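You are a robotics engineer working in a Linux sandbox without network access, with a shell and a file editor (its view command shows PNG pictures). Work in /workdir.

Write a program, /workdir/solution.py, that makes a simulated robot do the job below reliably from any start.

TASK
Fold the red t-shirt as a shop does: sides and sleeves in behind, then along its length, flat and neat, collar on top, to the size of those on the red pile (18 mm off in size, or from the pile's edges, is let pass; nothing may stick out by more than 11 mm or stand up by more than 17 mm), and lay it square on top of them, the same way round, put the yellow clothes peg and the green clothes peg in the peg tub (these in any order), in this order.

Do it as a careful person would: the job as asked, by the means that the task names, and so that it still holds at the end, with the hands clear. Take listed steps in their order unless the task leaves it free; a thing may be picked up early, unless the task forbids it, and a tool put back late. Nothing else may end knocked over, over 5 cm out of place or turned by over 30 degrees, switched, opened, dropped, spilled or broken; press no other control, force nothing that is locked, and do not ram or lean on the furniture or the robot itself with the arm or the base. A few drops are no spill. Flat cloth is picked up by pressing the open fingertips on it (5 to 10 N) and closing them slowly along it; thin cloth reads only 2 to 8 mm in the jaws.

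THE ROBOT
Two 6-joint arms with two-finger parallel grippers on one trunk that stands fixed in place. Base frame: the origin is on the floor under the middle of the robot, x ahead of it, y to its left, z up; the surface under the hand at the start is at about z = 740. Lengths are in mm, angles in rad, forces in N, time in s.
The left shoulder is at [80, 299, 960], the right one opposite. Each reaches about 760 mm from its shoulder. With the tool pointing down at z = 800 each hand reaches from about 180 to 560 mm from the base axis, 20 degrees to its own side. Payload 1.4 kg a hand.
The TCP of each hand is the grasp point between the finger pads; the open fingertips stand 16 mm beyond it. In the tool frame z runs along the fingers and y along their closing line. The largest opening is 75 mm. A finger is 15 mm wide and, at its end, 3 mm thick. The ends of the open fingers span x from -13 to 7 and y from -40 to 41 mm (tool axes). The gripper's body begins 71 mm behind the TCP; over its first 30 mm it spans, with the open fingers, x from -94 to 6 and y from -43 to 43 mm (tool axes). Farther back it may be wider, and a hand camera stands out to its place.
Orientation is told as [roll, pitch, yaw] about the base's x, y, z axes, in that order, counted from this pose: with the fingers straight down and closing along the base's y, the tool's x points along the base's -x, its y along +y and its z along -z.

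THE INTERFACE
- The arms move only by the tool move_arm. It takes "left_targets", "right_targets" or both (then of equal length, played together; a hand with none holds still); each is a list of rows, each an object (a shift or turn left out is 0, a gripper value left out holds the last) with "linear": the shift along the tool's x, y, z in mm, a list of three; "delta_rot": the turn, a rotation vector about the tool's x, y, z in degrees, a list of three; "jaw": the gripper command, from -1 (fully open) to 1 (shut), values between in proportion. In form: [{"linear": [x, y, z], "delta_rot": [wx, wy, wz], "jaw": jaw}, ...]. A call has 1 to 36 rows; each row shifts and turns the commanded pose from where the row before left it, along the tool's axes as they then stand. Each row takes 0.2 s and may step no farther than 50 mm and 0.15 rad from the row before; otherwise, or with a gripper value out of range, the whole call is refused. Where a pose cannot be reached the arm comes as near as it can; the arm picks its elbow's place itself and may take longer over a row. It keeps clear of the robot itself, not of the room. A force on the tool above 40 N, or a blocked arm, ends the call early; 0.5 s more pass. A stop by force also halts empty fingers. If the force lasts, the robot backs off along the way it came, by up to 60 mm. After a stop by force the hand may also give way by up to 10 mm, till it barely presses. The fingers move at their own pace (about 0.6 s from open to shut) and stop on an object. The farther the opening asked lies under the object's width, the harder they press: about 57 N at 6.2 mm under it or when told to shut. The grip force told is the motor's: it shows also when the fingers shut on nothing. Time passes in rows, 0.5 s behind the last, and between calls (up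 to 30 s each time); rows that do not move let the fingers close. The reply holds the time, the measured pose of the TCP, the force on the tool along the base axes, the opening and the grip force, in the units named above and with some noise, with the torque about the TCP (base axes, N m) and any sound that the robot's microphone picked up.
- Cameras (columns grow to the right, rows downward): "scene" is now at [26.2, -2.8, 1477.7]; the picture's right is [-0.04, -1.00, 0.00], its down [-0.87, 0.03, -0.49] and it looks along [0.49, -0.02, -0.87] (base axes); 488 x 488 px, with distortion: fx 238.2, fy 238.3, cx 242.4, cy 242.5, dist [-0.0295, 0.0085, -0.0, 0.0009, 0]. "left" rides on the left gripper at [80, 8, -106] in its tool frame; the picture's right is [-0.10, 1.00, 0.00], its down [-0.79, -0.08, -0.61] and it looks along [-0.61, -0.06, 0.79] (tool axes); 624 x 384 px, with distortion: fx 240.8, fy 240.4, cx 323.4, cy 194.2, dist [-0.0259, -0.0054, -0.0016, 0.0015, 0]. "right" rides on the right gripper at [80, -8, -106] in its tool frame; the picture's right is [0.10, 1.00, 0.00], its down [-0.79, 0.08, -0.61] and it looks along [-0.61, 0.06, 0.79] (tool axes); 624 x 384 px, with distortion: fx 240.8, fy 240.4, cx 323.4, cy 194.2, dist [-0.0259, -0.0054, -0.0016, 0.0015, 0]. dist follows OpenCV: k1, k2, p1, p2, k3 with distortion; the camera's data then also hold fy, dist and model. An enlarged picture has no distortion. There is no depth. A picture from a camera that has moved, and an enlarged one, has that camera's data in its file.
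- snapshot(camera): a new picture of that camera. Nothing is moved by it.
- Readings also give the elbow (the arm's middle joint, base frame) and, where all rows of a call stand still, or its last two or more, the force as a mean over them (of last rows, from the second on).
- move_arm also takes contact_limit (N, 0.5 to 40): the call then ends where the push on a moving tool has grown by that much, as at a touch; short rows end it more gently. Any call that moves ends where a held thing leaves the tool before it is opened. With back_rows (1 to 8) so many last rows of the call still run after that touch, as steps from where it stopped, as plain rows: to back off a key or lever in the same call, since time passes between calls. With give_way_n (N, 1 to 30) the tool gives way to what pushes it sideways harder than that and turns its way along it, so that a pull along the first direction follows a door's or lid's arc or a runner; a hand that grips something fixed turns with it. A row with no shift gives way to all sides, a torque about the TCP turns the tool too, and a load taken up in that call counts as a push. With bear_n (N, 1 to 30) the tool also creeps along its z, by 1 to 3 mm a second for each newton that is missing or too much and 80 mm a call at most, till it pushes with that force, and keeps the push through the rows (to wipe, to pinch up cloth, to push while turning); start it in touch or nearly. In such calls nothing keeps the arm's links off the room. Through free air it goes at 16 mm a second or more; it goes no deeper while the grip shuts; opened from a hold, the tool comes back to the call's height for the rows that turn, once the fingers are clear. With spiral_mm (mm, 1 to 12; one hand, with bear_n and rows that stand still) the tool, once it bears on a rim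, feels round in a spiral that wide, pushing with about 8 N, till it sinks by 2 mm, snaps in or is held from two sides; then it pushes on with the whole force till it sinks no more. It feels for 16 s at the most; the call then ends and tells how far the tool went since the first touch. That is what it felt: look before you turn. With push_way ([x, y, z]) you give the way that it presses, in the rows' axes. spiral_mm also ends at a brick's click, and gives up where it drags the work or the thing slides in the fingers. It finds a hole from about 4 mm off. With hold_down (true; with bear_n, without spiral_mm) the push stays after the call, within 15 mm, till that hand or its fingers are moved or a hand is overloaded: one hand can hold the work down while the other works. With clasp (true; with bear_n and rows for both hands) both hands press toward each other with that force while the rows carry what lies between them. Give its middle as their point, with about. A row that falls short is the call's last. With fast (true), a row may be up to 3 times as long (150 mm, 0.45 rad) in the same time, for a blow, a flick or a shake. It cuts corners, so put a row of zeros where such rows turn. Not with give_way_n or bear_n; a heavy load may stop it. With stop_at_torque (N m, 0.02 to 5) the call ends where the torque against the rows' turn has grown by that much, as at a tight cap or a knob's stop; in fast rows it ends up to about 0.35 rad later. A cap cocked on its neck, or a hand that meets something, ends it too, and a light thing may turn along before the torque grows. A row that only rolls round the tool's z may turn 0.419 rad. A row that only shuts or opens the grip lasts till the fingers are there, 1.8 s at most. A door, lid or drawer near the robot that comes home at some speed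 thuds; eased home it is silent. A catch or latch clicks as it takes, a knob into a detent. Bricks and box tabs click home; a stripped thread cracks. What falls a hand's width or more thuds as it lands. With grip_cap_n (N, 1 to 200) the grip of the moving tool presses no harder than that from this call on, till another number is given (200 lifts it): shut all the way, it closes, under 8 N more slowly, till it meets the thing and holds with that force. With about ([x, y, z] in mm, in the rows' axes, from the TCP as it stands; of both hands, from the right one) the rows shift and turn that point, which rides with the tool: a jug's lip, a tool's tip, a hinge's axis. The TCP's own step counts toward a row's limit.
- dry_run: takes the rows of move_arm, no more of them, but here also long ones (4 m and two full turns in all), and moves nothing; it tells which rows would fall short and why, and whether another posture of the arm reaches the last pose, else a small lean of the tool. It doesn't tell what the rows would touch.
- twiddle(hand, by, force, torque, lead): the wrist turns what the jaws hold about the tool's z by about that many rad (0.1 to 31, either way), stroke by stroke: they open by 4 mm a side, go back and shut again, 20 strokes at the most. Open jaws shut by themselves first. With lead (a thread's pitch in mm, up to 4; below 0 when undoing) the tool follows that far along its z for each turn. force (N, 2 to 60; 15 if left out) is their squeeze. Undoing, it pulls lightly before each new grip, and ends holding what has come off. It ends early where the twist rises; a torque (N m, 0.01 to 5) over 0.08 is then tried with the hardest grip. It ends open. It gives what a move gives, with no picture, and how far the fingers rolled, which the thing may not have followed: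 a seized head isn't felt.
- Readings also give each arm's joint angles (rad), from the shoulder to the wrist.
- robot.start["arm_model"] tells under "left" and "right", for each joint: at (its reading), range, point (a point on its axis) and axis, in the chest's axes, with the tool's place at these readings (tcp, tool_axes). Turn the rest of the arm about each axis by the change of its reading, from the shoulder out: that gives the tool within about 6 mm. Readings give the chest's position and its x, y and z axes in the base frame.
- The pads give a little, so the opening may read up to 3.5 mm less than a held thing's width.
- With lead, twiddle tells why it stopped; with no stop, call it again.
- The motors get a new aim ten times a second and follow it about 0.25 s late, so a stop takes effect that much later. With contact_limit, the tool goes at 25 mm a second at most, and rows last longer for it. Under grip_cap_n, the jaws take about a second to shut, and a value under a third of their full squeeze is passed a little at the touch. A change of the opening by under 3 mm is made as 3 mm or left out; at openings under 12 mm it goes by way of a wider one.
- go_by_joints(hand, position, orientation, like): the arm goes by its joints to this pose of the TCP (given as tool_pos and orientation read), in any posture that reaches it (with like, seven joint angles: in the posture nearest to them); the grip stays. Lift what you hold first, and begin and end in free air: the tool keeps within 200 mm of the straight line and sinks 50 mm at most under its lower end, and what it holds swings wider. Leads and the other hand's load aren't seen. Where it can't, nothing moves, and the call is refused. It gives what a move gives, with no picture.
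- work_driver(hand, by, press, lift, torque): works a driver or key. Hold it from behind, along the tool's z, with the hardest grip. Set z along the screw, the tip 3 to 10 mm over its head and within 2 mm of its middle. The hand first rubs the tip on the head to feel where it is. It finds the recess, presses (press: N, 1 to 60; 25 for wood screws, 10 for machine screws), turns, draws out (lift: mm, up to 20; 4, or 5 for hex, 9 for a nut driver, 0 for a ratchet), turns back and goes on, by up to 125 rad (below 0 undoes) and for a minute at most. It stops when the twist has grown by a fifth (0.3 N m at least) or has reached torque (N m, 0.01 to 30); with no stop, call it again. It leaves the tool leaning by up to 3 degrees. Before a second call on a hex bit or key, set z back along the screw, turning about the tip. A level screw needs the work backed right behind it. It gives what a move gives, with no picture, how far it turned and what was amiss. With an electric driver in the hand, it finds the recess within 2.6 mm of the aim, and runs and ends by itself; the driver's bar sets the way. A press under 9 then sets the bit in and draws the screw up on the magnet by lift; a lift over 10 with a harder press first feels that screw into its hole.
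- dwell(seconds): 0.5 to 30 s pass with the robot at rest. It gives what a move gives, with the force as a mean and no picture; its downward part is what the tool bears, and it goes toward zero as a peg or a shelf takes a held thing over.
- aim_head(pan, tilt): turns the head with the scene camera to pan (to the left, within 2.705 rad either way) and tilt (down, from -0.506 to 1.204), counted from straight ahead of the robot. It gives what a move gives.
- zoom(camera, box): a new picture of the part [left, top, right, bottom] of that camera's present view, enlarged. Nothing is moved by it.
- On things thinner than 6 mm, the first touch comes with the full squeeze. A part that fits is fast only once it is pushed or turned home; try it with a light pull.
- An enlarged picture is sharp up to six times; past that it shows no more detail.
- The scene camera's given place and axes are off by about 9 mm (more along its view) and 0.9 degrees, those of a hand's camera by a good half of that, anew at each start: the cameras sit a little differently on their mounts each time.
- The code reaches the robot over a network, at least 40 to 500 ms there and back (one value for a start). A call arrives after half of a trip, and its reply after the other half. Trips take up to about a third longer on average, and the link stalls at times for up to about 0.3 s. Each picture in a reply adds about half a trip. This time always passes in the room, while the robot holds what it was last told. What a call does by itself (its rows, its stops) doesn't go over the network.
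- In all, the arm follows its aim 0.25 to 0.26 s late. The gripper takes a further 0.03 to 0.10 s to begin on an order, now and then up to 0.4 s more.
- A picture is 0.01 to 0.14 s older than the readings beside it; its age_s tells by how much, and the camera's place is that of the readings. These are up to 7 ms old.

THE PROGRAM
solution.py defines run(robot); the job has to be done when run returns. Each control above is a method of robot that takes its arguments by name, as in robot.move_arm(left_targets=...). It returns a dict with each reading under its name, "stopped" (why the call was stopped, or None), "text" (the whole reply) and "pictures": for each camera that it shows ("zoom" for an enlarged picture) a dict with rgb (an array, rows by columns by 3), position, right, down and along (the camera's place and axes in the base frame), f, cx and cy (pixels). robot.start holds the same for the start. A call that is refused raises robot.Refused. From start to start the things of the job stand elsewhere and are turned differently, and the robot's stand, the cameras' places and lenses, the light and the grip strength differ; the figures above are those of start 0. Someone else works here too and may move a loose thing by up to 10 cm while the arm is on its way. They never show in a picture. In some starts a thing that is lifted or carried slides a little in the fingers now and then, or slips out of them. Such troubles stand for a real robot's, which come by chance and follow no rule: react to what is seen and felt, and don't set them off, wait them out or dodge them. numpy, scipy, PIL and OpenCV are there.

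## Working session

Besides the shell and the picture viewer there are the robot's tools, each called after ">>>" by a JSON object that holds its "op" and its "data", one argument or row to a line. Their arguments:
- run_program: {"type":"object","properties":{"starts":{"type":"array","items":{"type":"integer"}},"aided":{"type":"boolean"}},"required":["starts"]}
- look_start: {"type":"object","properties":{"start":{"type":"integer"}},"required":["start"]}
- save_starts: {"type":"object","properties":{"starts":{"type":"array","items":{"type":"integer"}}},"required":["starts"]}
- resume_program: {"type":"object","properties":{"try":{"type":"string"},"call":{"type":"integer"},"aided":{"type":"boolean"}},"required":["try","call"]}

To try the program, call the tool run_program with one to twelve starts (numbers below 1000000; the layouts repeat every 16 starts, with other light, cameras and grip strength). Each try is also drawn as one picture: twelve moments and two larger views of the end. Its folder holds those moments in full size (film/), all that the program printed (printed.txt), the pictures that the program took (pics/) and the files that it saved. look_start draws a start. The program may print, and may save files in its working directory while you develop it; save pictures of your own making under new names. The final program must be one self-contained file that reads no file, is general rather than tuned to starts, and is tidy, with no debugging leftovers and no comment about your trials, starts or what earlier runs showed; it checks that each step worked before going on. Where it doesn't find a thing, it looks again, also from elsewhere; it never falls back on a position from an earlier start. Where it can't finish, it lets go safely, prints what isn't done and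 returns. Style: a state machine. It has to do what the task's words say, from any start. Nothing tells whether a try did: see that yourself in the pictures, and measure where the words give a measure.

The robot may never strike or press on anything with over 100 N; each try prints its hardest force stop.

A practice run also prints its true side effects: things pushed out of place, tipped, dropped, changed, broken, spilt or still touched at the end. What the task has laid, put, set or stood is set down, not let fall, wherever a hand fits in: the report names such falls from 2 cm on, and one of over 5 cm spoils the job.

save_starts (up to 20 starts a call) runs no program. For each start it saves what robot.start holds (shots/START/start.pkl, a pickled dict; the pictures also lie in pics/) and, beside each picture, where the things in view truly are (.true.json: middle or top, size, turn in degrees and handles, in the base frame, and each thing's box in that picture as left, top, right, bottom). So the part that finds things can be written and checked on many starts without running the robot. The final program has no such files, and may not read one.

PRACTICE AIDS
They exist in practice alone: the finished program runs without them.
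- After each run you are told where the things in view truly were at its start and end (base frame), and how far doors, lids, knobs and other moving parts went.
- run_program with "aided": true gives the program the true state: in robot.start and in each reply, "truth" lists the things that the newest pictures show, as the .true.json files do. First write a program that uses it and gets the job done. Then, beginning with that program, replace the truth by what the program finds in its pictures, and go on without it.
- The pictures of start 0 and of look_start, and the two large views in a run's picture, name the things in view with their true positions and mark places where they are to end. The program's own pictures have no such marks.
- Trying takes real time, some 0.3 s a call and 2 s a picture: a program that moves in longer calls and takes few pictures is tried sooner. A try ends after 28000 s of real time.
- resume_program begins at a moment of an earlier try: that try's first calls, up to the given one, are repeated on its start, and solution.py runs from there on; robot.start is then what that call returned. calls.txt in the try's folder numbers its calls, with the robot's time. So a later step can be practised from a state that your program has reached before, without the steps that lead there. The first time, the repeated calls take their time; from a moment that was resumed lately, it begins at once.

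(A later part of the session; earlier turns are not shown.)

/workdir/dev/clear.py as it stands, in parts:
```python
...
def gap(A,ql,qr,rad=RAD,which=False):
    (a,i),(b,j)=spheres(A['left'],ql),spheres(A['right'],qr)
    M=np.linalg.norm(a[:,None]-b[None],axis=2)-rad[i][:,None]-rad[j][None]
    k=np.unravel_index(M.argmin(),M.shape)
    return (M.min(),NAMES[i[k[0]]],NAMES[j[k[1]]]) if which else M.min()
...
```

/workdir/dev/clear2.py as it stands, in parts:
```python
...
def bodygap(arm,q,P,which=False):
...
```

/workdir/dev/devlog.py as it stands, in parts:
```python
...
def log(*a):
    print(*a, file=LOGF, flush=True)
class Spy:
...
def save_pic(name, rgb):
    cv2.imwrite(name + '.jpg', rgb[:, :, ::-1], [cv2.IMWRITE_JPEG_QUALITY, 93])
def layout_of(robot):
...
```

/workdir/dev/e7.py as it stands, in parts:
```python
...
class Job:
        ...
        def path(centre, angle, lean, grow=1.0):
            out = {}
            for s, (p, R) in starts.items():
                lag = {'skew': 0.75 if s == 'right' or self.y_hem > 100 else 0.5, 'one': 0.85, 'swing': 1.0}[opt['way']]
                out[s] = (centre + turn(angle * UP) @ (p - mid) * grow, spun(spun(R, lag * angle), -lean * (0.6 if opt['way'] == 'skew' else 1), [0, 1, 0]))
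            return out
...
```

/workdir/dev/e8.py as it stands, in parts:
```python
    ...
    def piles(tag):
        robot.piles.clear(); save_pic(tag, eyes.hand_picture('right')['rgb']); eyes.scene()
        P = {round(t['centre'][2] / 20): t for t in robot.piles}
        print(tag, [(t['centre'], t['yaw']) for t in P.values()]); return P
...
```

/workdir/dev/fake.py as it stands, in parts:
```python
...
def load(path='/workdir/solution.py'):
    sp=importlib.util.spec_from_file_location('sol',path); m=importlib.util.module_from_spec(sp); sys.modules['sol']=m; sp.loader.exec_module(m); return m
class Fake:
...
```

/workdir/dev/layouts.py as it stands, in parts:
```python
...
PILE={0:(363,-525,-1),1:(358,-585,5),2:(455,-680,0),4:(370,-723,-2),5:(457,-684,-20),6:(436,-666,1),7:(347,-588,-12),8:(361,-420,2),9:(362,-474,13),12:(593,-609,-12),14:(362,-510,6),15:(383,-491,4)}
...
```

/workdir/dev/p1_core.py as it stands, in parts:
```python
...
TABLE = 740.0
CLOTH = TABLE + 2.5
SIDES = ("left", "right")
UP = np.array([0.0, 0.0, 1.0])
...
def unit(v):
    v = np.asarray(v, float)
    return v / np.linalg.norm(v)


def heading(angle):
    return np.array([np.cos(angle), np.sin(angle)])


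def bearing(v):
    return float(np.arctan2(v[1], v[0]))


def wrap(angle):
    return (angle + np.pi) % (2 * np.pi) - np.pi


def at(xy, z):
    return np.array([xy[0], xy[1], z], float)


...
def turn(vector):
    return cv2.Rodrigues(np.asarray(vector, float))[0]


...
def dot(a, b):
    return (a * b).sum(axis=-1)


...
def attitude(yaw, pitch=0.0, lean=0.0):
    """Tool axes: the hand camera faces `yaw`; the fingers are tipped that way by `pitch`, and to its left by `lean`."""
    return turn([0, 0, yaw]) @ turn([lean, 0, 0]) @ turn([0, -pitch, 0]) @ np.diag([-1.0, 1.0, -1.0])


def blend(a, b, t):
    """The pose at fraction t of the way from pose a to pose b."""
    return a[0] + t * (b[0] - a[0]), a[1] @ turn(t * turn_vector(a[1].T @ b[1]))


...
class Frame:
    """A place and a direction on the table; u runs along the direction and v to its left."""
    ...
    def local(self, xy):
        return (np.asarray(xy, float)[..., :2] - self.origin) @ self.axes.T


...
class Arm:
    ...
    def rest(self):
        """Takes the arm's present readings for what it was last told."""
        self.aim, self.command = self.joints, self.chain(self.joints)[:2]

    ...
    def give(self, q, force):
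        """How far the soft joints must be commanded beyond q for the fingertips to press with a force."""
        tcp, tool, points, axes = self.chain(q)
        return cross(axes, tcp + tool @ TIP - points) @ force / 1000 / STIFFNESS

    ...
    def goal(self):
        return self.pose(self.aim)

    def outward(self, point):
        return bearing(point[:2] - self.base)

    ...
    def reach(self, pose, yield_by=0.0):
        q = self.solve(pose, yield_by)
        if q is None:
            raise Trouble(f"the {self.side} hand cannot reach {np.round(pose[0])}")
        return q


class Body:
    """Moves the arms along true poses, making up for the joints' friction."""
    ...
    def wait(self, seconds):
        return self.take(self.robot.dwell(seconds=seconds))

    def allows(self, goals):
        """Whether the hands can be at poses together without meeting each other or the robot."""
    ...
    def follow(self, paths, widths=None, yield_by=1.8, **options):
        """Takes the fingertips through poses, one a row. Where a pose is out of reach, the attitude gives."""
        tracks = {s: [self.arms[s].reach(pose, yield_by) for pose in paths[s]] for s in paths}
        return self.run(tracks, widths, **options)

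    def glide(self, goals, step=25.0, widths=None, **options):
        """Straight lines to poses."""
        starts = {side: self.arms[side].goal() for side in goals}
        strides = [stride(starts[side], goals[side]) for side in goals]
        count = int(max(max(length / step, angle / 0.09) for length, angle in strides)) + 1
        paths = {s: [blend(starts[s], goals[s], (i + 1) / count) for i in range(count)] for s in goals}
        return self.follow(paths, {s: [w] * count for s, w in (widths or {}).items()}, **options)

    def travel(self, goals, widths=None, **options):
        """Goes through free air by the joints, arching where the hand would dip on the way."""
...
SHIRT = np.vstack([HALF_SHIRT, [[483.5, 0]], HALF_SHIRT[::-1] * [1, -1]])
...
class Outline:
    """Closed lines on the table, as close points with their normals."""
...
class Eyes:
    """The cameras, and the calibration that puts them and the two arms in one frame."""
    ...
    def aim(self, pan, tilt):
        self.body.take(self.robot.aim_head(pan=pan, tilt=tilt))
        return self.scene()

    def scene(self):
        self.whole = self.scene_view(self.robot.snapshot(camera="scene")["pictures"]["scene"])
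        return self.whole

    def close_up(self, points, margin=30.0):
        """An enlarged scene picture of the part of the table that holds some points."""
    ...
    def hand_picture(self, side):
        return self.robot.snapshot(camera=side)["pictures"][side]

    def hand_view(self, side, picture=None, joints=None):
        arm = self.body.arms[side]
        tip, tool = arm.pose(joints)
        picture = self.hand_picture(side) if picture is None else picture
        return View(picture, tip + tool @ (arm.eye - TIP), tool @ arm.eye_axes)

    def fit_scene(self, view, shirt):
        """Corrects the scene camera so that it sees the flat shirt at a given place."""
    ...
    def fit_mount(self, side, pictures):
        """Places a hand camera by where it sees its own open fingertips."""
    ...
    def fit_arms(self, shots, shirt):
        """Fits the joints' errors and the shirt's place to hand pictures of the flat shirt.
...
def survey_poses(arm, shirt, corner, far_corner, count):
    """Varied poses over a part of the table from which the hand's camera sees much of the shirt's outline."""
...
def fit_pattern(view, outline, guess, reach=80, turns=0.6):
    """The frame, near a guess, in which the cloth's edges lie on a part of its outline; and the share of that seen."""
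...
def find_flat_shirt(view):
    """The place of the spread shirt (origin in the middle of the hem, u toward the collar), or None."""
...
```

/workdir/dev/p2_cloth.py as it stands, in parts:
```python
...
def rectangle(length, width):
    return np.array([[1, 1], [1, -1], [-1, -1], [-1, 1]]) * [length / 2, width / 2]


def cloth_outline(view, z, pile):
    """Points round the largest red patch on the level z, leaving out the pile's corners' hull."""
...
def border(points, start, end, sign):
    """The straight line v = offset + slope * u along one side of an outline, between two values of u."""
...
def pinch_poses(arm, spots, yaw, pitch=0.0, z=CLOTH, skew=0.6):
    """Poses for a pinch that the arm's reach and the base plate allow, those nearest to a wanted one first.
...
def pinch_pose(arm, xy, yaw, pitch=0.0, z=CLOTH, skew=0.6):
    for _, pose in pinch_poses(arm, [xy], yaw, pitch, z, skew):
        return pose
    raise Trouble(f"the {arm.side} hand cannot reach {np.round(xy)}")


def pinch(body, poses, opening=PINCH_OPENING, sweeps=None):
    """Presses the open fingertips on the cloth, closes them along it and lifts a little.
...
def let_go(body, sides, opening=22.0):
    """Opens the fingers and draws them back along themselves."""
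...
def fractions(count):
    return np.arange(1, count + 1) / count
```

```bash
cd /workdir && cat > dev/e11.py <<'E'
FAKE = False
PARK = {"left": (np.array([290., 230, 930]), attitude(-0.2)), "right": (np.array([230., -540, 930]), attitude(-0.9))}
WIDTH, LENGTH, PILE_TOP = 215., 244., 781.
def err(body, *sides):
    for side in sides:
        a = body.arms[side]; p, R = a.pose(); g, G = a.goal()
        log(f"{side} at {p} err {p-g} w {a.width} tool z {R[:,2]*100}")
def calibrate(body, eyes):
    body.travel(PARK)
    view = eyes.aim(-0.3, 1.0)
    shirt = find_flat_shirt(view)
    close = eyes.close_up(shirt.world(SHIRT))
    shots = []
    yc = shirt.origin[1]
    for side, a, b in (("right", (320, max(yc - 250, -480)), (600, 0)), ("left", (310, -190), (540, min(yc + 330, 170)))):
        arm = body.arms[side]
        for k, pose in enumerate(survey_poses(arm, shirt, a, b, 12)):
            try: body.travel({side: pose})
            except Trouble: continue
            shots.append((side, arm.joints, eyes.hand_picture(side)))
        body.travel({side: PARK[side]})
        eyes.fit_mount(side, [p for s, q, p in shots if s == side])
    shirt, mis = eyes.fit_arms(shots, shirt)
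    eyes.fit_scene(close, shirt)
    log('misfit', mis); log('shirt', shirt.origin, np.degrees(shirt.angle))
    eyes.scene()
    return shirt

def spun(tool, angle, axis=UP):
    return turn(angle * np.asarray(axis, float)) @ tool

def room(frame, size, points):
    """How far the nearest of some points lies outside a rectangle centred on a frame."""
    gaps = np.abs(frame.local(points)) - np.divide(size, 2)
    return float((np.linalg.norm(np.maximum(gaps, 0), axis=1) + np.minimum(gaps.max(axis=1), 0)).min())

def rim(frame, size):
    return Outline([frame.world(rectangle(*size))]).points[::6]

TUB, PEG = (135., 100.), (80., 23.)
class Job:
    def __init__(self, robot):
        self.lay = layout_of(robot); self.robot = robot = Spy(robot)
        self.body = Body(robot); self.eyes = Eyes(self.body); self.left, self.right = self.body.arms['left'], self.body.arms['right']
    def shot(self, name, hands=(), box=((180, 200), (720, 200), (180, -540), (720, -540))):
        v = self.eyes.close_up(np.array(box), 20); save_pic(name, v.rgb); pickle.dump(vars(v), open(name + '.pkl', 'wb'))
        for s in hands: self.hand(name, s)
        t = self.robot.seen['red t-shirt']; log(name, 'truth', {k: t[k] for k in t if k not in ('name', 'box')})
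        return v
    def hand(self, name, s):
        h = self.eyes.hand_view(s); save_pic(name + s, h.rgb); pickle.dump(vars(h), open(name + s + '.pkl', 'wb')); return h
    def mark(self, name):
        state = dict(arms={s: {k: v for k, v in vars(a).items()} for s, a in self.body.arms.items()}, eyes=(self.eyes.shift, self.eyes.spin), n=self.robot.n,
                     job={k: (('Frame', v.origin, v.angle) if isinstance(v, Frame) else v) for k, v in vars(self).items() if k not in ('robot', 'body', 'eyes', 'left', 'right', 'pegs')})
        pickle.dump(state, open('state_' + name + '.pkl', 'wb')); log('=====', name, self.robot.n)
    def gauge(self, p): return self.shirt.world(self.true0.local(np.array(p)))
    def true_frame(self, t, turn=0): return Frame(self.gauge(t['centre']), wrap(np.radians(t['yaw'] + turn) + self.shirt.angle - self.true0.angle))
    def true_pile(self):
        P = {round(t['centre'][2] / 20): t for t in self.robot.piles}
        log('piles', [(t['centre'], t['yaw']) for t in P.values()])
        return self.true_frame(P[max(P)], 90)
    def setup(self):
        self.shirt = calibrate(self.body, self.eyes)
        T = self.robot.seen
        t = T['red t-shirt']; hem = np.array(t['own_corners'])[:2, :2].mean(0); self.true0 = Frame(hem, bearing(np.array(t['neck'][:2]) - hem))
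        self.home = self.pile = self.true_pile()
        self.tub = self.true_frame(T['peg tub'])
        self.pegs = {n: self.true_frame(T[n + ' clothes peg']) for n in ('green', 'yellow')}
        self.shot('p0', box=((180, 450), (720, 450), (180, -100), (720, -100))); self.shot('p1', box=self.pile.world(rectangle(300, 300)))
        self.plan()

    def plan(self):
        fixed = np.vstack([rim(self.tub, TUB), rim(self.pile, (LENGTH, WIDTH))])
        near, options = max(205, self.shirt.origin[0] - 45), []
        for slant, y in product(np.radians(np.arange(40, 71, 2.5)), np.arange(-160, 130, 5.0)):
            strip = Frame(Frame((near, y), -slant).world([0, WIDTH / 2]), -slant)
            far = max(np.linalg.norm(strip.world([245, 100]) - self.left.base), np.linalg.norm(strip.world([455, 104]) - self.right.base))
            tight = max(0, 18 - room(Frame(strip.world([245, 8]), -slant), (510, WIDTH + 10), fixed))
            options.append((max(far, 590) + 5 * tight + 20 * abs(slant - self.opt['slant']) + 0.02 * y, far, strip))
        _, far, self.strip = min(options, key=lambda o: o[0])
        self.rest = Frame((300 + LENGTH / 2, min(-10, rim(self.tub, TUB)[:, 1].min() - 128)), 0)
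        log('strip', self.strip.origin, np.degrees(self.strip.angle), far, 'rest', self.rest.origin)

    def carry_peg(self, peg, spot, z, angle=None):
        body, left = self.body, self.left
        yaw = left.outward(peg.origin) + wrap(2 * (peg.angle - left.outward(peg.origin))) / 2
        pose = pinch_pose(left, peg.origin, yaw, 0, TABLE + 3, 0.1)
        body.travel({"left": (pose[0] + 70 * UP, pose[1])}, {"left": 55})
        self.hand('peg', 'left')
        body.glide({"left": pose}, step=15)
        body.grip({"left": [0]}, grip_cap_n=20); body.wait(0.5)
        log('peg width', left.width)
        body.glide({"left": (pose[0] + 60 * UP, pose[1])})
        end = pinch_pose(left, spot, left.outward(spot) + (0 if angle is None else wrap(2 * (angle - left.outward(spot))) / 2), 0, z + 3, 0.1)
        body.glide({"left": (at(spot, TABLE + 65), end[1])})
        body.glide({"left": end}, step=15)
        body.grip({"left": [34]}, grip_cap_n=200)
        body.glide({"left": (at(spot, TABLE + 90), end[1])})

    def clear_pegs(self):
        zones = [(Frame(self.strip.world([245, 8]), self.strip.angle), (510, WIDTH + 10)), (self.rest, (LENGTH + 30, WIDTH + 20))]
        def free(peg): return min(room(f, size, rim(peg, PEG)) for f, size in zones)
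        for name, peg in self.pegs.items():
            log(name, 'free', free(peg))
            if free(peg) > 12: continue
            others = np.vstack([rim(self.tub, TUB)] + [rim(p, PEG) for n, p in self.pegs.items() if n != name])
            options = []
            for x, y in product(np.arange(270, 500, 10.), self.tub.origin[1] + np.arange(-100, 135, 10.)):
                spot = Frame((x, y), 0)
                options.append((min(free(spot) - 10, room(spot, (90, 50), others), 25) - 0.02 * np.linalg.norm(spot.origin - peg.origin), spot))
            score, spot = max(options, key=lambda o: o[0]); log('park', spot.origin, score)
            self.carry_peg(peg, spot.origin, TABLE, 0)
            self.pegs[name] = spot

    def take_up(self):
        body, shirt, left, right = self.body, self.shirt, self.left, self.right
        self.top_u = top_u = self.opt['top_u']; fold_v = WIDTH / 2
        us = np.arange(13, 46, 4.0)
        lifted = lambda p: (p[0] + 35 * UP, p[1])
        for index, pose in pinch_poses(left, [shirt.world([u, fold_v]) for u in us], shirt.angle, skew=0.5):
            if body.allows({"left": (pose[0] - [8, 0, 8], pose[1])}): break
        self.hem_u = hem_u = us[index]
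        self.span = span = top_u - hem_u
        pinch(body, {"left": pose}, 38)
        log('hem width', left.width)
        shoulder, angle = shirt.world([top_u, fold_v]), shirt.angle
        x, height = max(215, pose[0][0]), 18.
        for attempt in range(4):
            pull = 0
            while np.linalg.norm(shoulder - pull * heading(angle) - right.base) > 632: pull += 1
            log('pull', pull)
            if pull == 0: break
            pull += 12
            back = min(pull, x - 215); x -= back
            gain = lambda h: np.sqrt(h * h + 340 * h) - 170 * np.arcsinh(np.sqrt(h * h + 340 * h) / 170)
            hs = np.arange(0, 330.); height = float(np.interp(gain(height) + pull - back, gain(hs), hs))
            body.glide({"left": (at([x, pose[0][1]], CLOTH + height), attitude(shirt.angle, -0.2))})
            shoulder = shoulder - pull * heading(angle)
            body.travel({"right": (at(shoulder - 100 * heading(right.outward(shoulder) - 0.1), CLOTH + 130), attitude(right.outward(shoulder) - 0.2, 0.2))})
            view = self.hand(f'a{attempt}', 'right')
            frame, share = fit_pattern(view, Outline([SHIRT], lambda u, v: (u > 300) & (v > 50)), Frame(shoulder - Frame((0, 0), angle).world([top_u, fold_v]), angle), 70, 0.4)
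            log('upper', x, height, shoulder, frame.world([top_u, fold_v]), np.degrees(frame.angle), share)
            shoulder, angle = frame.world([top_u, fold_v]), frame.angle
        pinch(body, {"right": pinch_pose(right, shoulder, 0.7 * right.outward(shoulder) + 0.3 * angle)}, 38)
        log('shoulder width', right.width); self.hand('a9', 'right')

    def fold_sides(self):
        body, span, opt, strip = self.body, self.span, self.opt, self.strip
        starts = {s: body.arms[s].goal() for s in SIDES}
        line = starts["right"][0] - starts["left"][0]
        middle = starts["left"][0] + line / 2
        taut, mid_u = span + 12, self.hem_u + span / 2
        def apart(centre, direction, length):
            return {s: centre + k * length / 2 * unit(direction) for s, k in (("left", -1), ("right", 1))}
        turn_v, height = -WIDTH / 2 - 8, 215.
        top, along = at(strip.world([mid_u, turn_v + 260]), 1140), at(heading(strip.angle), 0)
        high = {"left": attitude(strip.angle, 0.25, 0.7), "right": attitude(strip.angle, 0.3, 1.1)}
        paths = {s: [] for s in SIDES}
        for t in fractions(15):
            early = min(1, 2 * t)
            direction = at(heading(bearing(line) + t * wrap(strip.angle - bearing(line))), (1 - early) * line[2] / span + early * 0.13)
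            points = apart(middle + (top - middle) * [t, t, min(1, 1.3 * t)], direction, np.linalg.norm(line) + t * (taut - np.linalg.norm(line)))
            for s in SIDES:
                paths[s].append((points[s], blend(starts[s], (top, high[s]), t)[1]))
        body.follow(paths)
        err(body, *SIDES); self.shot('s0')
        paths = {s: [] for s in SIDES}
        for t in fractions(13):
            out = 260 * (1 - t)
            z = np.interp(out, [0, 125, 215, 260], [height, 340, 385, 400])
            points = apart(at(strip.world([mid_u, turn_v + out]), TABLE + z), along + 0.13 * np.clip((z - 290) / 110, 0, 1) * UP, taut)
            for s in SIDES:
                paths[s].append((points[s], blend((top, high[s]), (top, attitude(strip.angle, 0, 0.2)), t)[1]))
        body.follow(paths)
        err(body, *SIDES); self.shot('s1')
        paths = {s: [] for s in SIDES}
        for t in fractions(13):
            centre = at(strip.world([mid_u, turn_v + t * (WIDTH - 3)]), TABLE + 13 + (1 - t) * (height - 13) + 10 * np.sin(np.pi * t))
            points = apart(centre, along, np.interp(t, [0.8, 1], [taut, span + 5]))
            for s in SIDES:
                paths[s].append((points[s], attitude(strip.angle, 0.3 * t * (s == 'right'), 0.2 - t * (0.2 + opt['lean']))))
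        body.follow(paths)
        err(body, *SIDES); self.shot('s3', SIDES)
        let_go(body, SIDES)

    def look(self, name, z):
        self.body.travel(PARK)
        box = np.array([at(p, h) for p in self.pile.world(rectangle(LENGTH + 24, WIDTH + 24)) for h in (740, 781)])
        return cloth_outline(self.shot(name), z, box)

    def measure_strip(self):
        world = self.look('r0', TABLE + 5); outline = self.strip.local(world)
        (near, near_slope), (far, far_slope) = border(outline, 30, 440, -1), border(outline, 30, 440, 1)
        frame = Frame(self.strip.world([0, (near + far) / 2]), self.strip.angle + np.arctan((near_slope + far_slope) / 2))
        o = frame.local(world)
        hem, hem_slope = border(o[:, ::-1], -90, 90, -1); neck = o[:, 0].max()
        self.strip = Frame(frame.world([hem, 0]), frame.angle); self.length = neck - hem
        o = self.strip.local(world)
        self.edges = [np.dot(border(o, 190, 300, sign), [1, 245]) for sign in (1, -1)]
        log('widths', np.array([far - near + (far_slope - near_slope) * u for u in (30, 440)]), 'edges', np.array([near, far]), np.array(self.edges), 'length', self.length, 'hem slope', np.degrees(hem_slope), 'angle', np.degrees(frame.angle))

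    def side_pinch(self, frame, u, edges, z, how):
        """Pinches both side edges at u, the fingers closing across them."""
        opening, inset, sweep = how
        poses, sweeps = {}, {}
        for s, sign, edge in zip(SIDES, (1, -1), edges):
            poses[s] = pinch_pose(self.body.arms[s], frame.world([u, edge - sign * inset]), frame.angle, 0.1, z, 0.6)
            sweeps[s] = -sign * sweep * frame.axes[1]
        self.body.travel({s: (p + 70 * UP + at(25 * k * frame.axes[1], 0), R) for (s, (p, R)), k in zip(poses.items(), (1, -1))})
        pinch(self.body, poses, opening, sweeps)
        log('pinch widths', [self.body.arms[s].width for s in SIDES])

    def lay(self, name, frame, target, z, grip_u, spread, lean=0.0):
        """Lifts what both hands hold till it hangs, and lays it down toward the robot with the hands ending at grip_u of a target frame."""
        body = self.body
        starts = {s: body.arms[s].goal() for s in SIDES}
        mid = np.mean([p for p, R in starts.values()], axis=0)
        half = np.linalg.norm(starts['left'][0] - starts['right'][0]) / 2
        hang, spin = LENGTH + 22, wrap(target.angle - frame.angle)
        yaws = {s: wrap(bearing(-starts[s][1][:2, 0]) - frame.angle) if not lean else 0 for s in SIDES}
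        def step(centre, angle, share, tip, wide):
            out = {}
            for s, k in zip(SIDES, (1, -1)):
                tool = spun(spun(starts[s][1], angle - frame.angle), -tip, at(heading(angle + np.pi / 2), 0)) if lean or abs(yaws[s]) > 0.7 else blend((mid, spun(starts[s][1], angle - frame.angle)), (mid, attitude(angle + 0.5 * yaws[s] - 0.3 * (k > 0), tip)), share)[1]
                out[s] = (centre + at(k * (half + wide) * heading(angle + np.pi / 2), 0), tool)
            return out
        def go(steps): body.follow({s: [st[s] for st in steps] for s in SIDES})
        over = at(target.world([grip_u + hang + 6, 0]), z + hang)
        high = at(frame.world(frame.local(mid) + [self.lead, 0]), z + hang)
        go([step(mid + t * (high - mid), frame.angle, t, 0.3 * t, spread * min(1, 3 * t)) for t in fractions(10)])
        err(body, *SIDES); self.shot(name + '2', SIDES)
        go([step(high + t * (over - high), frame.angle + t * spin, 1, 0.3 + 0.4 * t, spread) for t in fractions(13)])
        err(body, *SIDES); self.shot(name + '3')
        go([step(at(target.world([grip_u + (hang + 6) * (1 - t), 0]), z + np.interp(t, [0, 0.9, 1], [hang, 26, 12 + lean])), target.angle, 1, 0.7 - (0.55 + 0.15 * bool(lean)) * t, spread) for t in fractions(15)])
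        err(body, *SIDES); self.shot(name + '4', SIDES)

    def fold_length(self):
        self.measure_strip()
        self.side_pinch(self.strip, self.length / 2 - 3, self.edges, CLOTH + 2, self.opt['mid'])
        self.shot('c1', SIDES)
        self.lead = 0
        self.lay('c', self.strip, self.rest, TABLE, -LENGTH / 2 + 4, 6)
        let_go(self.body, SIDES, 30)

    def drag(self, start, end, z, force, opening=70):
        body, right = self.body, self.right
        grip = start.local(start.origin - max(0, np.linalg.norm(start.origin - right.base) - 560) * heading(right.outward(start.origin)))
        spin = wrap(end.angle - start.angle)
        yaw = (right.outward(start.world(grip)) + right.outward(end.world(grip)) - spin) / 2
        way = end.world(grip) - start.world(grip)
        def pose(t, shift=0):
            point = at(start.world(grip) + t * way + shift, z)
            far = np.linalg.norm(point[:2] - right.base)
            return point, attitude(yaw + t * spin, np.clip((max(np.linalg.norm(f.world(grip) - right.base) for f in (start, end)) - 480) / 230, 0, 0.6))
        def pressed(p, pull):
            q = right.reach(p, 0.5); return q + right.give(q, at(pull, -force))
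        point, tool = pose(0)
        body.travel({"right": (point + 50 * UP, tool)}, {"right": opening})
        body.run({"right": [right.reach((point + h * UP, tool), 0.5) for h in (30, 15, 5)] + [pressed(pose(0), (0, 0))] * 2}, settle=False)
        first = right.pose()[0]; log('pressed', first - point, right.force)
        pull = 0.5 * (force + 4) * unit(way)
        n = int(np.linalg.norm(way) / 18) + 2
        body.run({"right": [pressed(pose(t), pull * min(1, t * n / 2)) for t in fractions(n)]}, settle=False)
        miss = (right.pose()[0] - first)[:2] - way; log('drag miss', miss, right.force)
        self.hand('drag%d' % z, 'right')
        here = (at(right.pose()[0], z), right.pose()[1])
        body.run({"right": [pressed(here, (0, 0))] + [right.reach((here[0] + h * UP, here[1]), 0.5) for h in (0, 10, 30, 60)]})

    def fetch_pile(self):
        world = self.look('d0', TABLE + 10); o = self.rest.local(world)
        (right, s1), (left, s2) = border(o, -100, 80, -1), border(o, -100, 80, 1)
        fold, s3 = border(o[:, ::-1], -80, 80, -1)
        frame = Frame(self.rest.world([fold, (left + right) / 2 + fold * (s1 + s2) / 2]), self.rest.angle - np.arctan(s3))
        o = frame.local(world)
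        self.packet, self.edges = frame, [np.dot(border(o, 12, 70, sign), [1, 10]) for sign in (1, -1)]
        log('packet', frame.origin, np.degrees(frame.angle), 'width', left - right, 'slopes', np.degrees([s1, s2, s3]), 'edges', np.array(self.edges), 'size', np.ptp(o, axis=0))
        self.shot('d0z', box=self.rest.world(rectangle(280, 260)))
        self.drag(self.pile, Frame((305 + LENGTH / 2, world[:, 1].min() - 138), 0.1), PILE_TOP, 10)
        self.body.travel(PARK); self.shot('d1'); self.pile = self.true_pile(); log('pile now', self.pile.origin, np.degrees(self.pile.angle))

    def stack(self):
        body, packet = self.body, self.packet
        kind, how = self.opt['corner']
        self.lead = 130
        if kind == 'side':
            self.side_pinch(packet, 8, self.edges, CLOTH + 4, how); grip_u = 8
        else:
            opening, inset, sweep = how
            poses = {s: pinch_pose(body.arms[s], packet.world([inset, edge - k * 17]), packet.angle - k * 1.15, 0.4, CLOTH + 4, 0.2) for s, k, edge in zip(SIDES, (1, -1), self.edges)}
            body.travel({s: (p + [0, 25 * k, 70], R) for (s, (p, R)), k in zip(poses.items(), (1, -1))})
            pinch(body, poses, opening, {s: sweep * packet.axes[0] for s in SIDES}); grip_u = 12
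            log('pinch widths', [body.arms[s].width for s in SIDES])
        self.shot('e1', SIDES)
        self.lay('e', packet, self.pile, PILE_TOP, -LENGTH / 2 + grip_u, 6)
        let_go(body, SIDES, 30)
        body.travel(PARK); self.shot('e5'); self.shot('e5z', box=self.pile.world(rectangle(280, 260))); self.pile = self.true_pile()

    def return_pile(self):
        self.drag(self.pile, self.home, PILE_TOP + 8, self.opt['press'], self.opt['press_opening'])
        self.body.travel({"right": (at(self.home.world([-60, 60]), 960), attitude(self.home.angle - 0.3, -0.1))}); self.hand('f0', 'right')
        self.body.travel({"right": (np.array([330., -60, 930]), attitude(0.8))})
        self.shot('f1', box=self.home.world(rectangle(300, 300)))
        now = self.true_pile(); log('pile back', self.home.local(now.origin), np.degrees(now.angle - self.home.angle))

M1, M2, M3 = (44, 14, 10), (44, 30, 14), (56, 18, 18)
C1, C2, C3, C4 = ('side', (50, 15, 12)), ('fold', (50, 14, 8)), ('side', (44, 30, 14)), ('fold', (40, 10, 14))
def V(mid, corner, press, press_opening=70, top_u=455, lean=0.2, slant=0.82): return dict(locals())
VARIANTS = {0: V(M1, C1, 6), 1: V(M2, C2, 10), 2: V(M3, C3, 14, top_u=440), 3: V(M1, C2, 10, 30, top_u=440), 4: V(M2, C1, 10), 5: V(M3, C4, 6),
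            6: V(M3, C1, 14), 7: V(M1, C4, 10, lean=0), 8: V(M2, C3, 6, 30, top_u=440), 9: V(M3, C2, 10, slant=1.0), 10: V(M1, C1, 10), 11: V(M1, C1, 10), 12: V(M1, C3, 14), 13: V(M1, C1, 10), 14: V(M1, C1, 10), 15: V(M2, C4, 10, top_u=440)}

def run(robot):
    job = Job(robot)
    job.opt = VARIANTS[job.lay]; log(job.opt)
    try:
        for step in (job.setup, job.clear_pegs, job.take_up, job.fold_sides, job.fold_length, job.fetch_pile, job.stack, job.return_pile):
            job.mark(step.__name__); step()
    except Trouble as e:
        print('trouble in', step.__name__, str(e)[:200]); log('trouble', e); save_pic('trouble', job.eyes.scene().rgb)
    print('t', job.robot.t)
E
cat > dev/t_fake.py <<'E'
import sys; sys.path.insert(0,'/workdir/dev')
from fake import *
from layouts import PILE
import clear, clear2
PILE.update({3:(403,-647,1),10:(340,-651,16)})
RAD=np.array([45,45,47,43,22,14,13,15.]); BP=np.array([55.6,17,17,1,1,13.6,184,876,70,62,0,470])
os.makedirs('/tmp/f',exist_ok=True); os.chdir('/tmp/f'); open('log.txt','w')
m=load(); m.FAKE=True; del sys.modules['sol']
class F(Fake):
    def move_arm(s,**k):
        n=max(len(k.get(h+'_targets',[])) for h in s.A); G=[]
        for i in range(n):
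            r=Fake.move_arm(s,**{a:v[i:i+1] for a,v in k.items() if a.endswith('targets')}); s.r['time_s']-=0.5
            q={h:np.array(r[h+'_joint angles'])[m.JOINTS] for h in s.A}
            G.append(min([clear.gap(s.A,q['left'],q['right'],RAD,True)]+[(lambda g:(g[0]+8,h+' '+g[1],g[2]))(clear2.bodygap(s.A[h],q[h],BP,True)) for h in s.A])+(i,))
        s.r['time_s']+=0.5
        g=min(G); fr=sys._getframe(1); names=[]
        while fr:
            if fr.f_code.co_filename.endswith('solution.py') and fr.f_code.co_name not in ('g','send','run','follow'): names.append(f'{fr.f_code.co_name}:{fr.f_lineno}')
            fr=fr.f_back
        if g[0]<LIM: print('   gap',round(g[0]),g[1:],n,names)
        return dict(s.r)
LIM=float(os.environ.get('LIM',15))
for s in map(int,sys.argv[1:]):
    st=pickle.load(open(f'/workdir/shots/{s}/start.pkl','rb'))
    T={}
    for f in glob.glob(f'/workdir/shots/{s}/pics/*.true.json'):
        for t in json.load(open(f))['things']: T[t['name']]=t
    p=PILE.get(s,(420,-660,0)); T['folded red t-shirt']=dict(name='folded red t-shirt',centre=[p[0],p[1],771],yaw=p[2]-90)
    st['truth']=list(T.values()); t=T['red t-shirt']; hem=np.array(t['own_corners'])[:2,:2].mean(0)
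    m.find_flat_shirt=lambda v: m.Frame(hem,m.bearing(np.array(t['neck'][:2])-hem))
    m.Eyes.fit_arms=lambda self,shots,shirt:(shirt,0); m.Eyes.fit_scene=lambda *a:0; m.Eyes.fit_mount=lambda *a:0
    m.survey_poses=lambda *a:[]
    m.fit_pattern=lambda v,o,g,*a:(g,1)
    def outline(view,z,pile):
        fr=sys._getframe(1); job=fr.f_locals['self']; name=fr.f_locals.get('name','c2')
        P=m.Outline([m.SHIRT]).points; P[:,1]=np.clip(P[:,1],-107,107)
        if name[0]=='d': P[:,0]=np.maximum(P[:,0],255); return job.rest.world(P-[377,0])
        return job.strip.world(P+[0,8])
    m.cloth_outline=outline
    if not hasattr(m,'drag0'): m.drag0=m.Job.drag
    def drag(self,a,b,*k):
        m.drag0(self,a,b,*k); self.robot.piles.append(dict(centre=[*b.origin,771],yaw=np.degrees(b.angle)-90))
    m.Job.drag=drag
    try: print(s); m.run(F(m,st))
    except Exception as e:
        import traceback; print(s,traceback.format_exc()[-900:])
E
cat dev/p1_core.py dev/p2_cloth.py dev/devlog.py dev/e11.py > solution.py; python3 dev/t_fake.py 0 1 2 3 4 5 6 7 8 9 12 15; grep "^strip\|^park\|^pull" /tmp/f/log.txt
```

```text
0
   gap 10 ('left cam', 'plate', 4) 16 ['pinch:750', 'take_up:937']
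   gap 13 ('wrist', 'fore', 4) 8 ['travel:333', 'pinch:740', 'take_up:957']
   gap 15 ('wrist', 'fore', 0) 16 ['pinch:750', 'take_up:957']
   gap 13 ('wrist', 'fore', 4) 7 ['pinch:752', 'take_up:957']
0 Traceback (most recent call last):
  File "/workdir/dev/t_fake.py", line 45, in <module>
    try: print(s); m.run(F(m,st))
                   ~~~~~^^^^^^^^^
  File "/workdir/solution.py", line 1129, in run
    job.mark(step.__name__); step()
                             ~~~~^^
  File "/workdir/solution.py", line 1055, in fold_length
    self.lay('c', self.strip, self.rest, TABLE, -LENGTH / 2 + 4, 6)
    ~~~~~~~~^^^^^^^^^^^^^^^^^^^^^^^^^^^^^^^^^^^^^^^^^^^^^^^^^^^^^^^
TypeError: 'int' object is not callable

1
   gap 13 ('left finger', 'plate', 7) 10 ['travel:333', 'pinch:740', 'take_up:937']
   gap 10 ('left cam', 'plate', 6) 16 ['pinch:750', 'take_up:937']
   gap 9 ('wrist', 'fore', 19) 22 ['travel:333', 'pinch:740', 'take_up:957']
   gap -4 ('wrist', 'fore', 14) 16 ['pinch:750', 'take_up:957']
   gap 2 ('wrist', 'fore', 0) 7 ['pinch:752', 'take_up:957']
   gap 14 ('rail', 'rail', 12) 16 ['pinch:750', 'side_pinch:1023', 'fold_length:1052']
   gap 2 ('rail', 'wrist', 1) 6 ['pinch:752', 'side_pinch:1023', 'fold_length:1052']
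1 Traceback (most recent call last):
  File "/workdir/dev/t_fake.py", line 45, in <module>
    try: print(s); m.run(F(m,st))
                   ~~~~~^^^^^^^^^
  File "/workdir/solution.py", line 1129, in run
    job.mark(step.__name__); step()
                             ~~~~^^
  File "/workdir/solution.py", line 1055, in fold_length
    self.lay('c', self.strip, self.rest, TABLE, -LENGTH / 2 + 4, 6)
    ~~~~~~~~^^^^^^^^^^^^^^^^^^^^^^^^^^^^^^^^^^^^^^^^^^^^^^^^^^^^^^^
TypeError: 'int' object is not callable

2
   gap 13 ('left cam', 'plate', 6) 16 ['pinch:750', 'take_up:937']
   gap 15 ('left cam', 'plate', 0) 6 ['pinch:752', 'take_up:937']
   gap 14 ('wrist', 'fore', 13) 16 ['travel:333', 'take_up:952']
   gap -8 ('wrist', 'fore', 5) 8 ['travel:333', 'pinch:740', 'take_up:957']
   gap -20 ('wrist', 'fore', 14) 16 ['pinch:750', 'take_up:957']
   gap -13 ('wrist', 'fore', 0) 7 ['pinch:752', 'take_up:957']
   gap -1 ('wrist', 'fore', 0) 19 ['fold_sides:978']
   gap 11 ('rail', 'wrist', 1) 6 ['pinch:752', 'side_pinch:1023', 'fold_length:1052']
2 Traceback (most recent call last):
  File "/workdir/dev/t_fake.py", line 45, in <module>
    try: print(s); m.run(F(m,st))
                   ~~~~~^^^^^^^^^
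  File "/workdir/solution.py", line 1129, in run
    job.mark(step.__name__); step()
                             ~~~~^^
  File "/workdir/solution.py", line 1055, in fold_length
    self.lay('c', self.strip, self.rest, TABLE, -LENGTH / 2 + 4, 6)
    ~~~~~~~~^^^^^^^^^^^^^^^^^^^^^^^^^^^^^^^^^^^^^^^^^^^^^^^^^^^^^^^
TypeError: 'int' object is not callable

3
   gap 13 ('left cam', 'plate', 6) 16 ['pinch:750', 'take_up:937']
   gap -2 ('wrist', 'fore', 5) 8 ['travel:333', 'pinch:740', 'take_up:957']
   gap -15 ('wrist', 'fore', 14) 16 ['pinch:750', 'take_up:957']
   gap -7 ('wrist', 'fore', 0) 7 ['pinch:752', 'take_up:957']
   gap 5 ('wrist', 'fore', 0) 19 ['fold_sides:978']
3 Traceback (most recent call last):
  File "/workdir/dev/t_fake.py", line 45, in <module>
    try: print(s); m.run(F(m,st))
                   ~~~~~^^^^^^^^^
  File "/workdir/solution.py", line 1129, in run
    job.mark(step.__name__); step()
                             ~~~~^^
  File "/workdir/solution.py", line 1055, in fold_length
    self.lay('c', self.strip, self.rest, TABLE, -LENGTH / 2 + 4, 6)
    ~~~~~~~~^^^^^^^^^^^^^^^^^^^^^^^^^^^^^^^^^^^^^^^^^^^^^^^^^^^^^^^
TypeError: 'int' object is not callable

4
   gap 13 ('left cam', 'plate', 6) 16 ['pinch:750', 'take_up:937']
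   gap 15 ('wrist', 'upper', 12) 15 ['travel:333', 'take_up:952']
   gap 3 ('wrist', 'upper', 5) 8 ['travel:333', 'pinch:740', 'take_up:957']
   gap -11 ('wrist', 'upper', 14) 16 ['pinch:750', 'take_up:957']
   gap -3 ('wrist', 'upper', 0) 7 ['pinch:752', 'take_up:957']
   gap 4 ('wrist', 'upper', 2) 19 ['fold_sides:978']
   gap 11 ('rail', 'wrist', 2) 7 ['pinch:752', 'side_pinch:1023', 'fold_length:1052']
4 Traceback (most recent call last):
  File "/workdir/dev/t_fake.py", line 45, in <module>
    try: print(s); m.run(F(m,st))
                   ~~~~~^^^^^^^^^
  File "/workdir/solution.py", line 1129, in run
    job.mark(step.__name__); step()
                             ~~~~^^
  File "/workdir/solution.py", line 1055, in fold_length
    self.lay('c', self.strip, self.rest, TABLE, -LENGTH / 2 + 4, 6)
    ~~~~~~~~^^^^^^^^^^^^^^^^^^^^^^^^^^^^^^^^^^^^^^^^^^^^^^^^^^^^^^^
TypeError: 'int' object is not callable

5
   gap 13 ('left cam', 'plate', 6) 16 ['pinch:750', 'take_up:937']
   gap 9 ('left cam', 'plate', 2) 9 ['glide:314', 'take_up:950']
   gap 5 ('wrist', 'upper', 5) 8 ['travel:333', 'pinch:740', 'take_up:957']
   gap -9 ('wrist', 'fore', 14) 16 ['pinch:750', 'take_up:957']
   gap -2 ('wrist', 'fore', 0) 7 ['pinch:752', 'take_up:957']
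   gap 12 ('wrist', 'fore', 0) 19 ['fold_sides:978']
   gap 5 ('rail', 'wrist', 1) 6 ['pinch:752', 'side_pinch:1023', 'fold_length:1052']
5 Traceback (most recent call last):
  File "/workdir/dev/t_fake.py", line 45, in <module>
    try: print(s); m.run(F(m,st))
                   ~~~~~^^^^^^^^^
  File "/workdir/solution.py", line 1129, in run
    job.mark(step.__name__); step()
                             ~~~~^^
  File "/workdir/solution.py", line 1055, in fold_length
    self.lay('c', self.strip, self.rest, TABLE, -LENGTH / 2 + 4, 6)
    ~~~~~~~~^^^^^^^^^^^^^^^^^^^^^^^^^^^^^^^^^^^^^^^^^^^^^^^^^^^^^^^
TypeError: 'int' object is not callable

6
   gap 13 ('left finger', 'plate', 10) 13 ['travel:333', 'pinch:740', 'take_up:937']
   gap 10 ('left cam', 'plate', 6) 16 ['pinch:750', 'take_up:937']
   gap 6 ('wrist', 'fore', 16) 19 ['travel:333', 'pinch:740', 'take_up:957']
   gap -8 ('wrist', 'fore', 14) 16 ['pinch:750', 'take_up:957']
   gap 3 ('wrist', 'fore', 0) 6 ['pinch:752', 'take_up:957']
   gap 7 ('wrist', 'fore', 0) 20 ['fold_sides:978']
6 Traceback (most recent call last):
  File "/workdir/dev/t_fake.py", line 45, in <module>
    try: print(s); m.run(F(m,st))
                   ~~~~~^^^^^^^^^
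  File "/workdir/solution.py", line 1129, in run
    job.mark(step.__name__); step()
                             ~~~~^^
  File "/workdir/solution.py", line 1055, in fold_length
    self.lay('c', self.strip, self.rest, TABLE, -LENGTH / 2 + 4, 6)
    ~~~~~~~~^^^^^^^^^^^^^^^^^^^^^^^^^^^^^^^^^^^^^^^^^^^^^^^^^^^^^^^
TypeError: 'int' object is not callable

7
   gap 10 ('left cam', 'plate', 6) 16 ['pinch:750', 'take_up:937']
   gap -1 ('wrist', 'fore', 19) 22 ['travel:333', 'pinch:740', 'take_up:957']
   gap -9 ('wrist', 'fore', 14) 16 ['pinch:750', 'take_up:957']
   gap -3 ('wrist', 'fore', 0) 7 ['pinch:752', 'take_up:957']
   gap 9 ('wrist', 'fore', 0) 22 ['fold_sides:978']
7 Traceback (most recent call last):
  File "/workdir/dev/t_fake.py", line 45, in <module>
    try: print(s); m.run(F(m,st))
                   ~~~~~^^^^^^^^^
  File "/workdir/solution.py", line 1129, in run
    job.mark(step.__name__); step()
                             ~~~~^^
  File "/workdir/solution.py", line 1055, in fold_length
    self.lay('c', self.strip, self.rest, TABLE, -LENGTH / 2 + 4, 6)
    ~~~~~~~~^^^^^^^^^^^^^^^^^^^^^^^^^^^^^^^^^^^^^^^^^^^^^^^^^^^^^^^
TypeError: 'int' object is not callable

8
   gap 9 ('left cam', 'plate', 4) 7 ['glide:314', 'carry_peg:903', 'clear_pegs:925']
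   gap 13 ('left cam', 'plate', 0) 1 ['grip:337', 'carry_peg:904', 'clear_pegs:925']
   gap 12 ('left cam', 'plate', 4) 7 ['glide:314', 'carry_peg:909', 'clear_pegs:925']
   gap 8 ('left cam', 'plate', 6) 16 ['pinch:750', 'take_up:937']
   gap 13 ('wrist', 'fore', 4) 8 ['travel:333', 'pinch:740', 'take_up:957']
   gap 14 ('wrist', 'fore', 3) 7 ['pinch:752', 'take_up:957']
   gap -4 ('neck', 'wrist', 12) 16 ['pinch:750', 'side_pinch:1023', 'fold_length:1052']
   gap -8 ('neck', 'wrist', 1) 6 ['pinch:752', 'side_pinch:1023', 'fold_length:1052']
8 Traceback (most recent call last):
  File "/workdir/dev/t_fake.py", line 45, in <module>
    try: print(s); m.run(F(m,st))
                   ~~~~~^^^^^^^^^
  File "/workdir/solution.py", line 1129, in run
    job.mark(step.__name__); step()
                             ~~~~^^
  File "/workdir/solution.py", line 1055, in fold_length
    self.lay('c', self.strip, self.rest, TABLE, -LENGTH / 2 + 4, 6)
    ~~~~~~~~^^^^^^^^^^^^^^^^^^^^^^^^^^^^^^^^^^^^^^^^^^^^^^^^^^^^^^^
TypeError: 'int' object is not callable

9
   gap 10 ('left cam', 'plate', 4) 16 ['pinch:750', 'take_up:937']
   gap 12 ('wrist', 'fore', 17) 20 ['travel:333', 'take_up:952']
   gap 5 ('wrist', 'fore', 3) 8 ['travel:333', 'pinch:740', 'take_up:957']
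   gap 11 ('wrist', 'fore', 0) 16 ['pinch:750', 'take_up:957']
   gap 5 ('wrist', 'fore', 4) 7 ['pinch:752', 'take_up:957']
   gap 15 ('rail', 'wrist', 1) 6 ['pinch:752', 'side_pinch:1023', 'fold_length:1052']
9 Traceback (most recent call last):
  File "/workdir/dev/t_fake.py", line 45, in <module>
    try: print(s); m.run(F(m,st))
                   ~~~~~^^^^^^^^^
  File "/workdir/solution.py", line 1129, in run
    job.mark(step.__name__); step()
                             ~~~~^^
  File "/workdir/solution.py", line 1055, in fold_length
    self.lay('c', self.strip, self.rest, TABLE, -LENGTH / 2 + 4, 6)
    ~~~~~~~~^^^^^^^^^^^^^^^^^^^^^^^^^^^^^^^^^^^^^^^^^^^^^^^^^^^^^^^
TypeError: 'int' object is not callable

12
   gap 6 ('wrist', 'fore', 5) 8 ['travel:333', 'pinch:740', 'take_up:957']
   gap -7 ('wrist', 'fore', 14) 16 ['pinch:750', 'take_up:957']
   gap 1 ('wrist', 'fore', 0) 7 ['pinch:752', 'take_up:957']
   gap 13 ('wrist', 'fore', 0) 19 ['fold_sides:978']
12 Traceback (most recent call last):
  File "/workdir/dev/t_fake.py", line 45, in <module>
    try: print(s); m.run(F(m,st))
                   ~~~~~^^^^^^^^^
  File "/workdir/solution.py", line 1129, in run
    job.mark(step.__name__); step()
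                             ~~~~^^
  File "/workdir/solution.py", line 1055, in fold_length
    self.lay('c', self.strip, self.rest, TABLE, -LENGTH / 2 + 4, 6)
    ~~~~~~~~^^^^^^^^^^^^^^^^^^^^^^^^^^^^^^^^^^^^^^^^^^^^^^^^^^^^^^^
TypeError: 'int' object is not callable

15
   gap 11 ('left cam', 'plate', 6) 16 ['pinch:750', 'take_up:937']
   gap 5 ('wrist', 'wrist', 12) 16 ['pinch:750', 'side_pinch:1023', 'fold_length:1052']
   gap 0 ('neck', 'wrist', 1) 6 ['pinch:752', 'side_pinch:1023', 'fold_length:1052']
15 Traceback (most recent call last):
  File "/workdir/dev/t_fake.py", line 45, in <module>
    try: print(s); m.run(F(m,st))
                   ~~~~~^^^^^^^^^
  File "/workdir/solution.py", line 1129, in run
    job.mark(step.__name__); step()
                             ~~~~^^
  File "/workdir/solution.py", line 1055, in fold_length
    self.lay('c', self.strip, self.rest, TABLE, -LENGTH / 2 + 4, 6)
    ~~~~~~~~^^^^^^^^^^^^^^^^^^^^^^^^^^^^^^^^^^^^^^^^^^^^^^^^^^^^^^^
TypeError: 'int' object is not callable

strip [293.1  71.7] -55.0 587.7706026931987 rest [422. -10.]
pull 38
pull 0
strip [284.3  17.6] -47.5 610.7818459589704 rest [422. -10.]
park [310. 180.] 24.010050506338835
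pull 0
strip [287.3  34.1] -50.0 603.5695047463003 rest [422.  -55.5]
park [280. 130.] 21.683073712003836
pull 14
pull 0
strip [287.3  34.1] -50.0 603.863270834878 rest [422.  -55.5]
park [340. 230.] 21.259786102373287
park [310. 160.] 24.32058848994148
pull 4
pull 0
strip [277.6 -20.7] -42.5 625.1359093676004 rest [ 422.  -105.5]
park [400. 210.] 21.398000555247126
pull 7
pull 0
strip [320.5  71.8] -70.0 610.0557111873219 rest [ 422.  -105.5]
park [440. 210.] 20.920539251322545
pull 41
pull 0
strip [277.6 -20.7] -42.5 625.3198128500428 rest [422.  -55.5]
park [280. 110.] 24.279722275785236
pull 0
strip [284.3  17.6] -47.5 610.5911786954505 rest [422. -10.]
park [310. 160.] 22.545942135971526
pull 0
strip [293.1 171.7] -55.0 600.5217528099191 rest [422. -10.]
park [270. 250.] 22.49800079936064
pull 65
pull 0
strip [293.1 106.7] -55.0 586.7413777358358 rest [422. -10.]
pull 43
pull 0
strip [329.7  87.8] -57.5 607.6187287640212 rest [422. -10.]
park [380. 296.] 19.624351201947803
pull 84
pull 0
strip [301.2 122.8] -57.5 581.1324010420088 rest [422. -10.]
pull 88
pull 0
```

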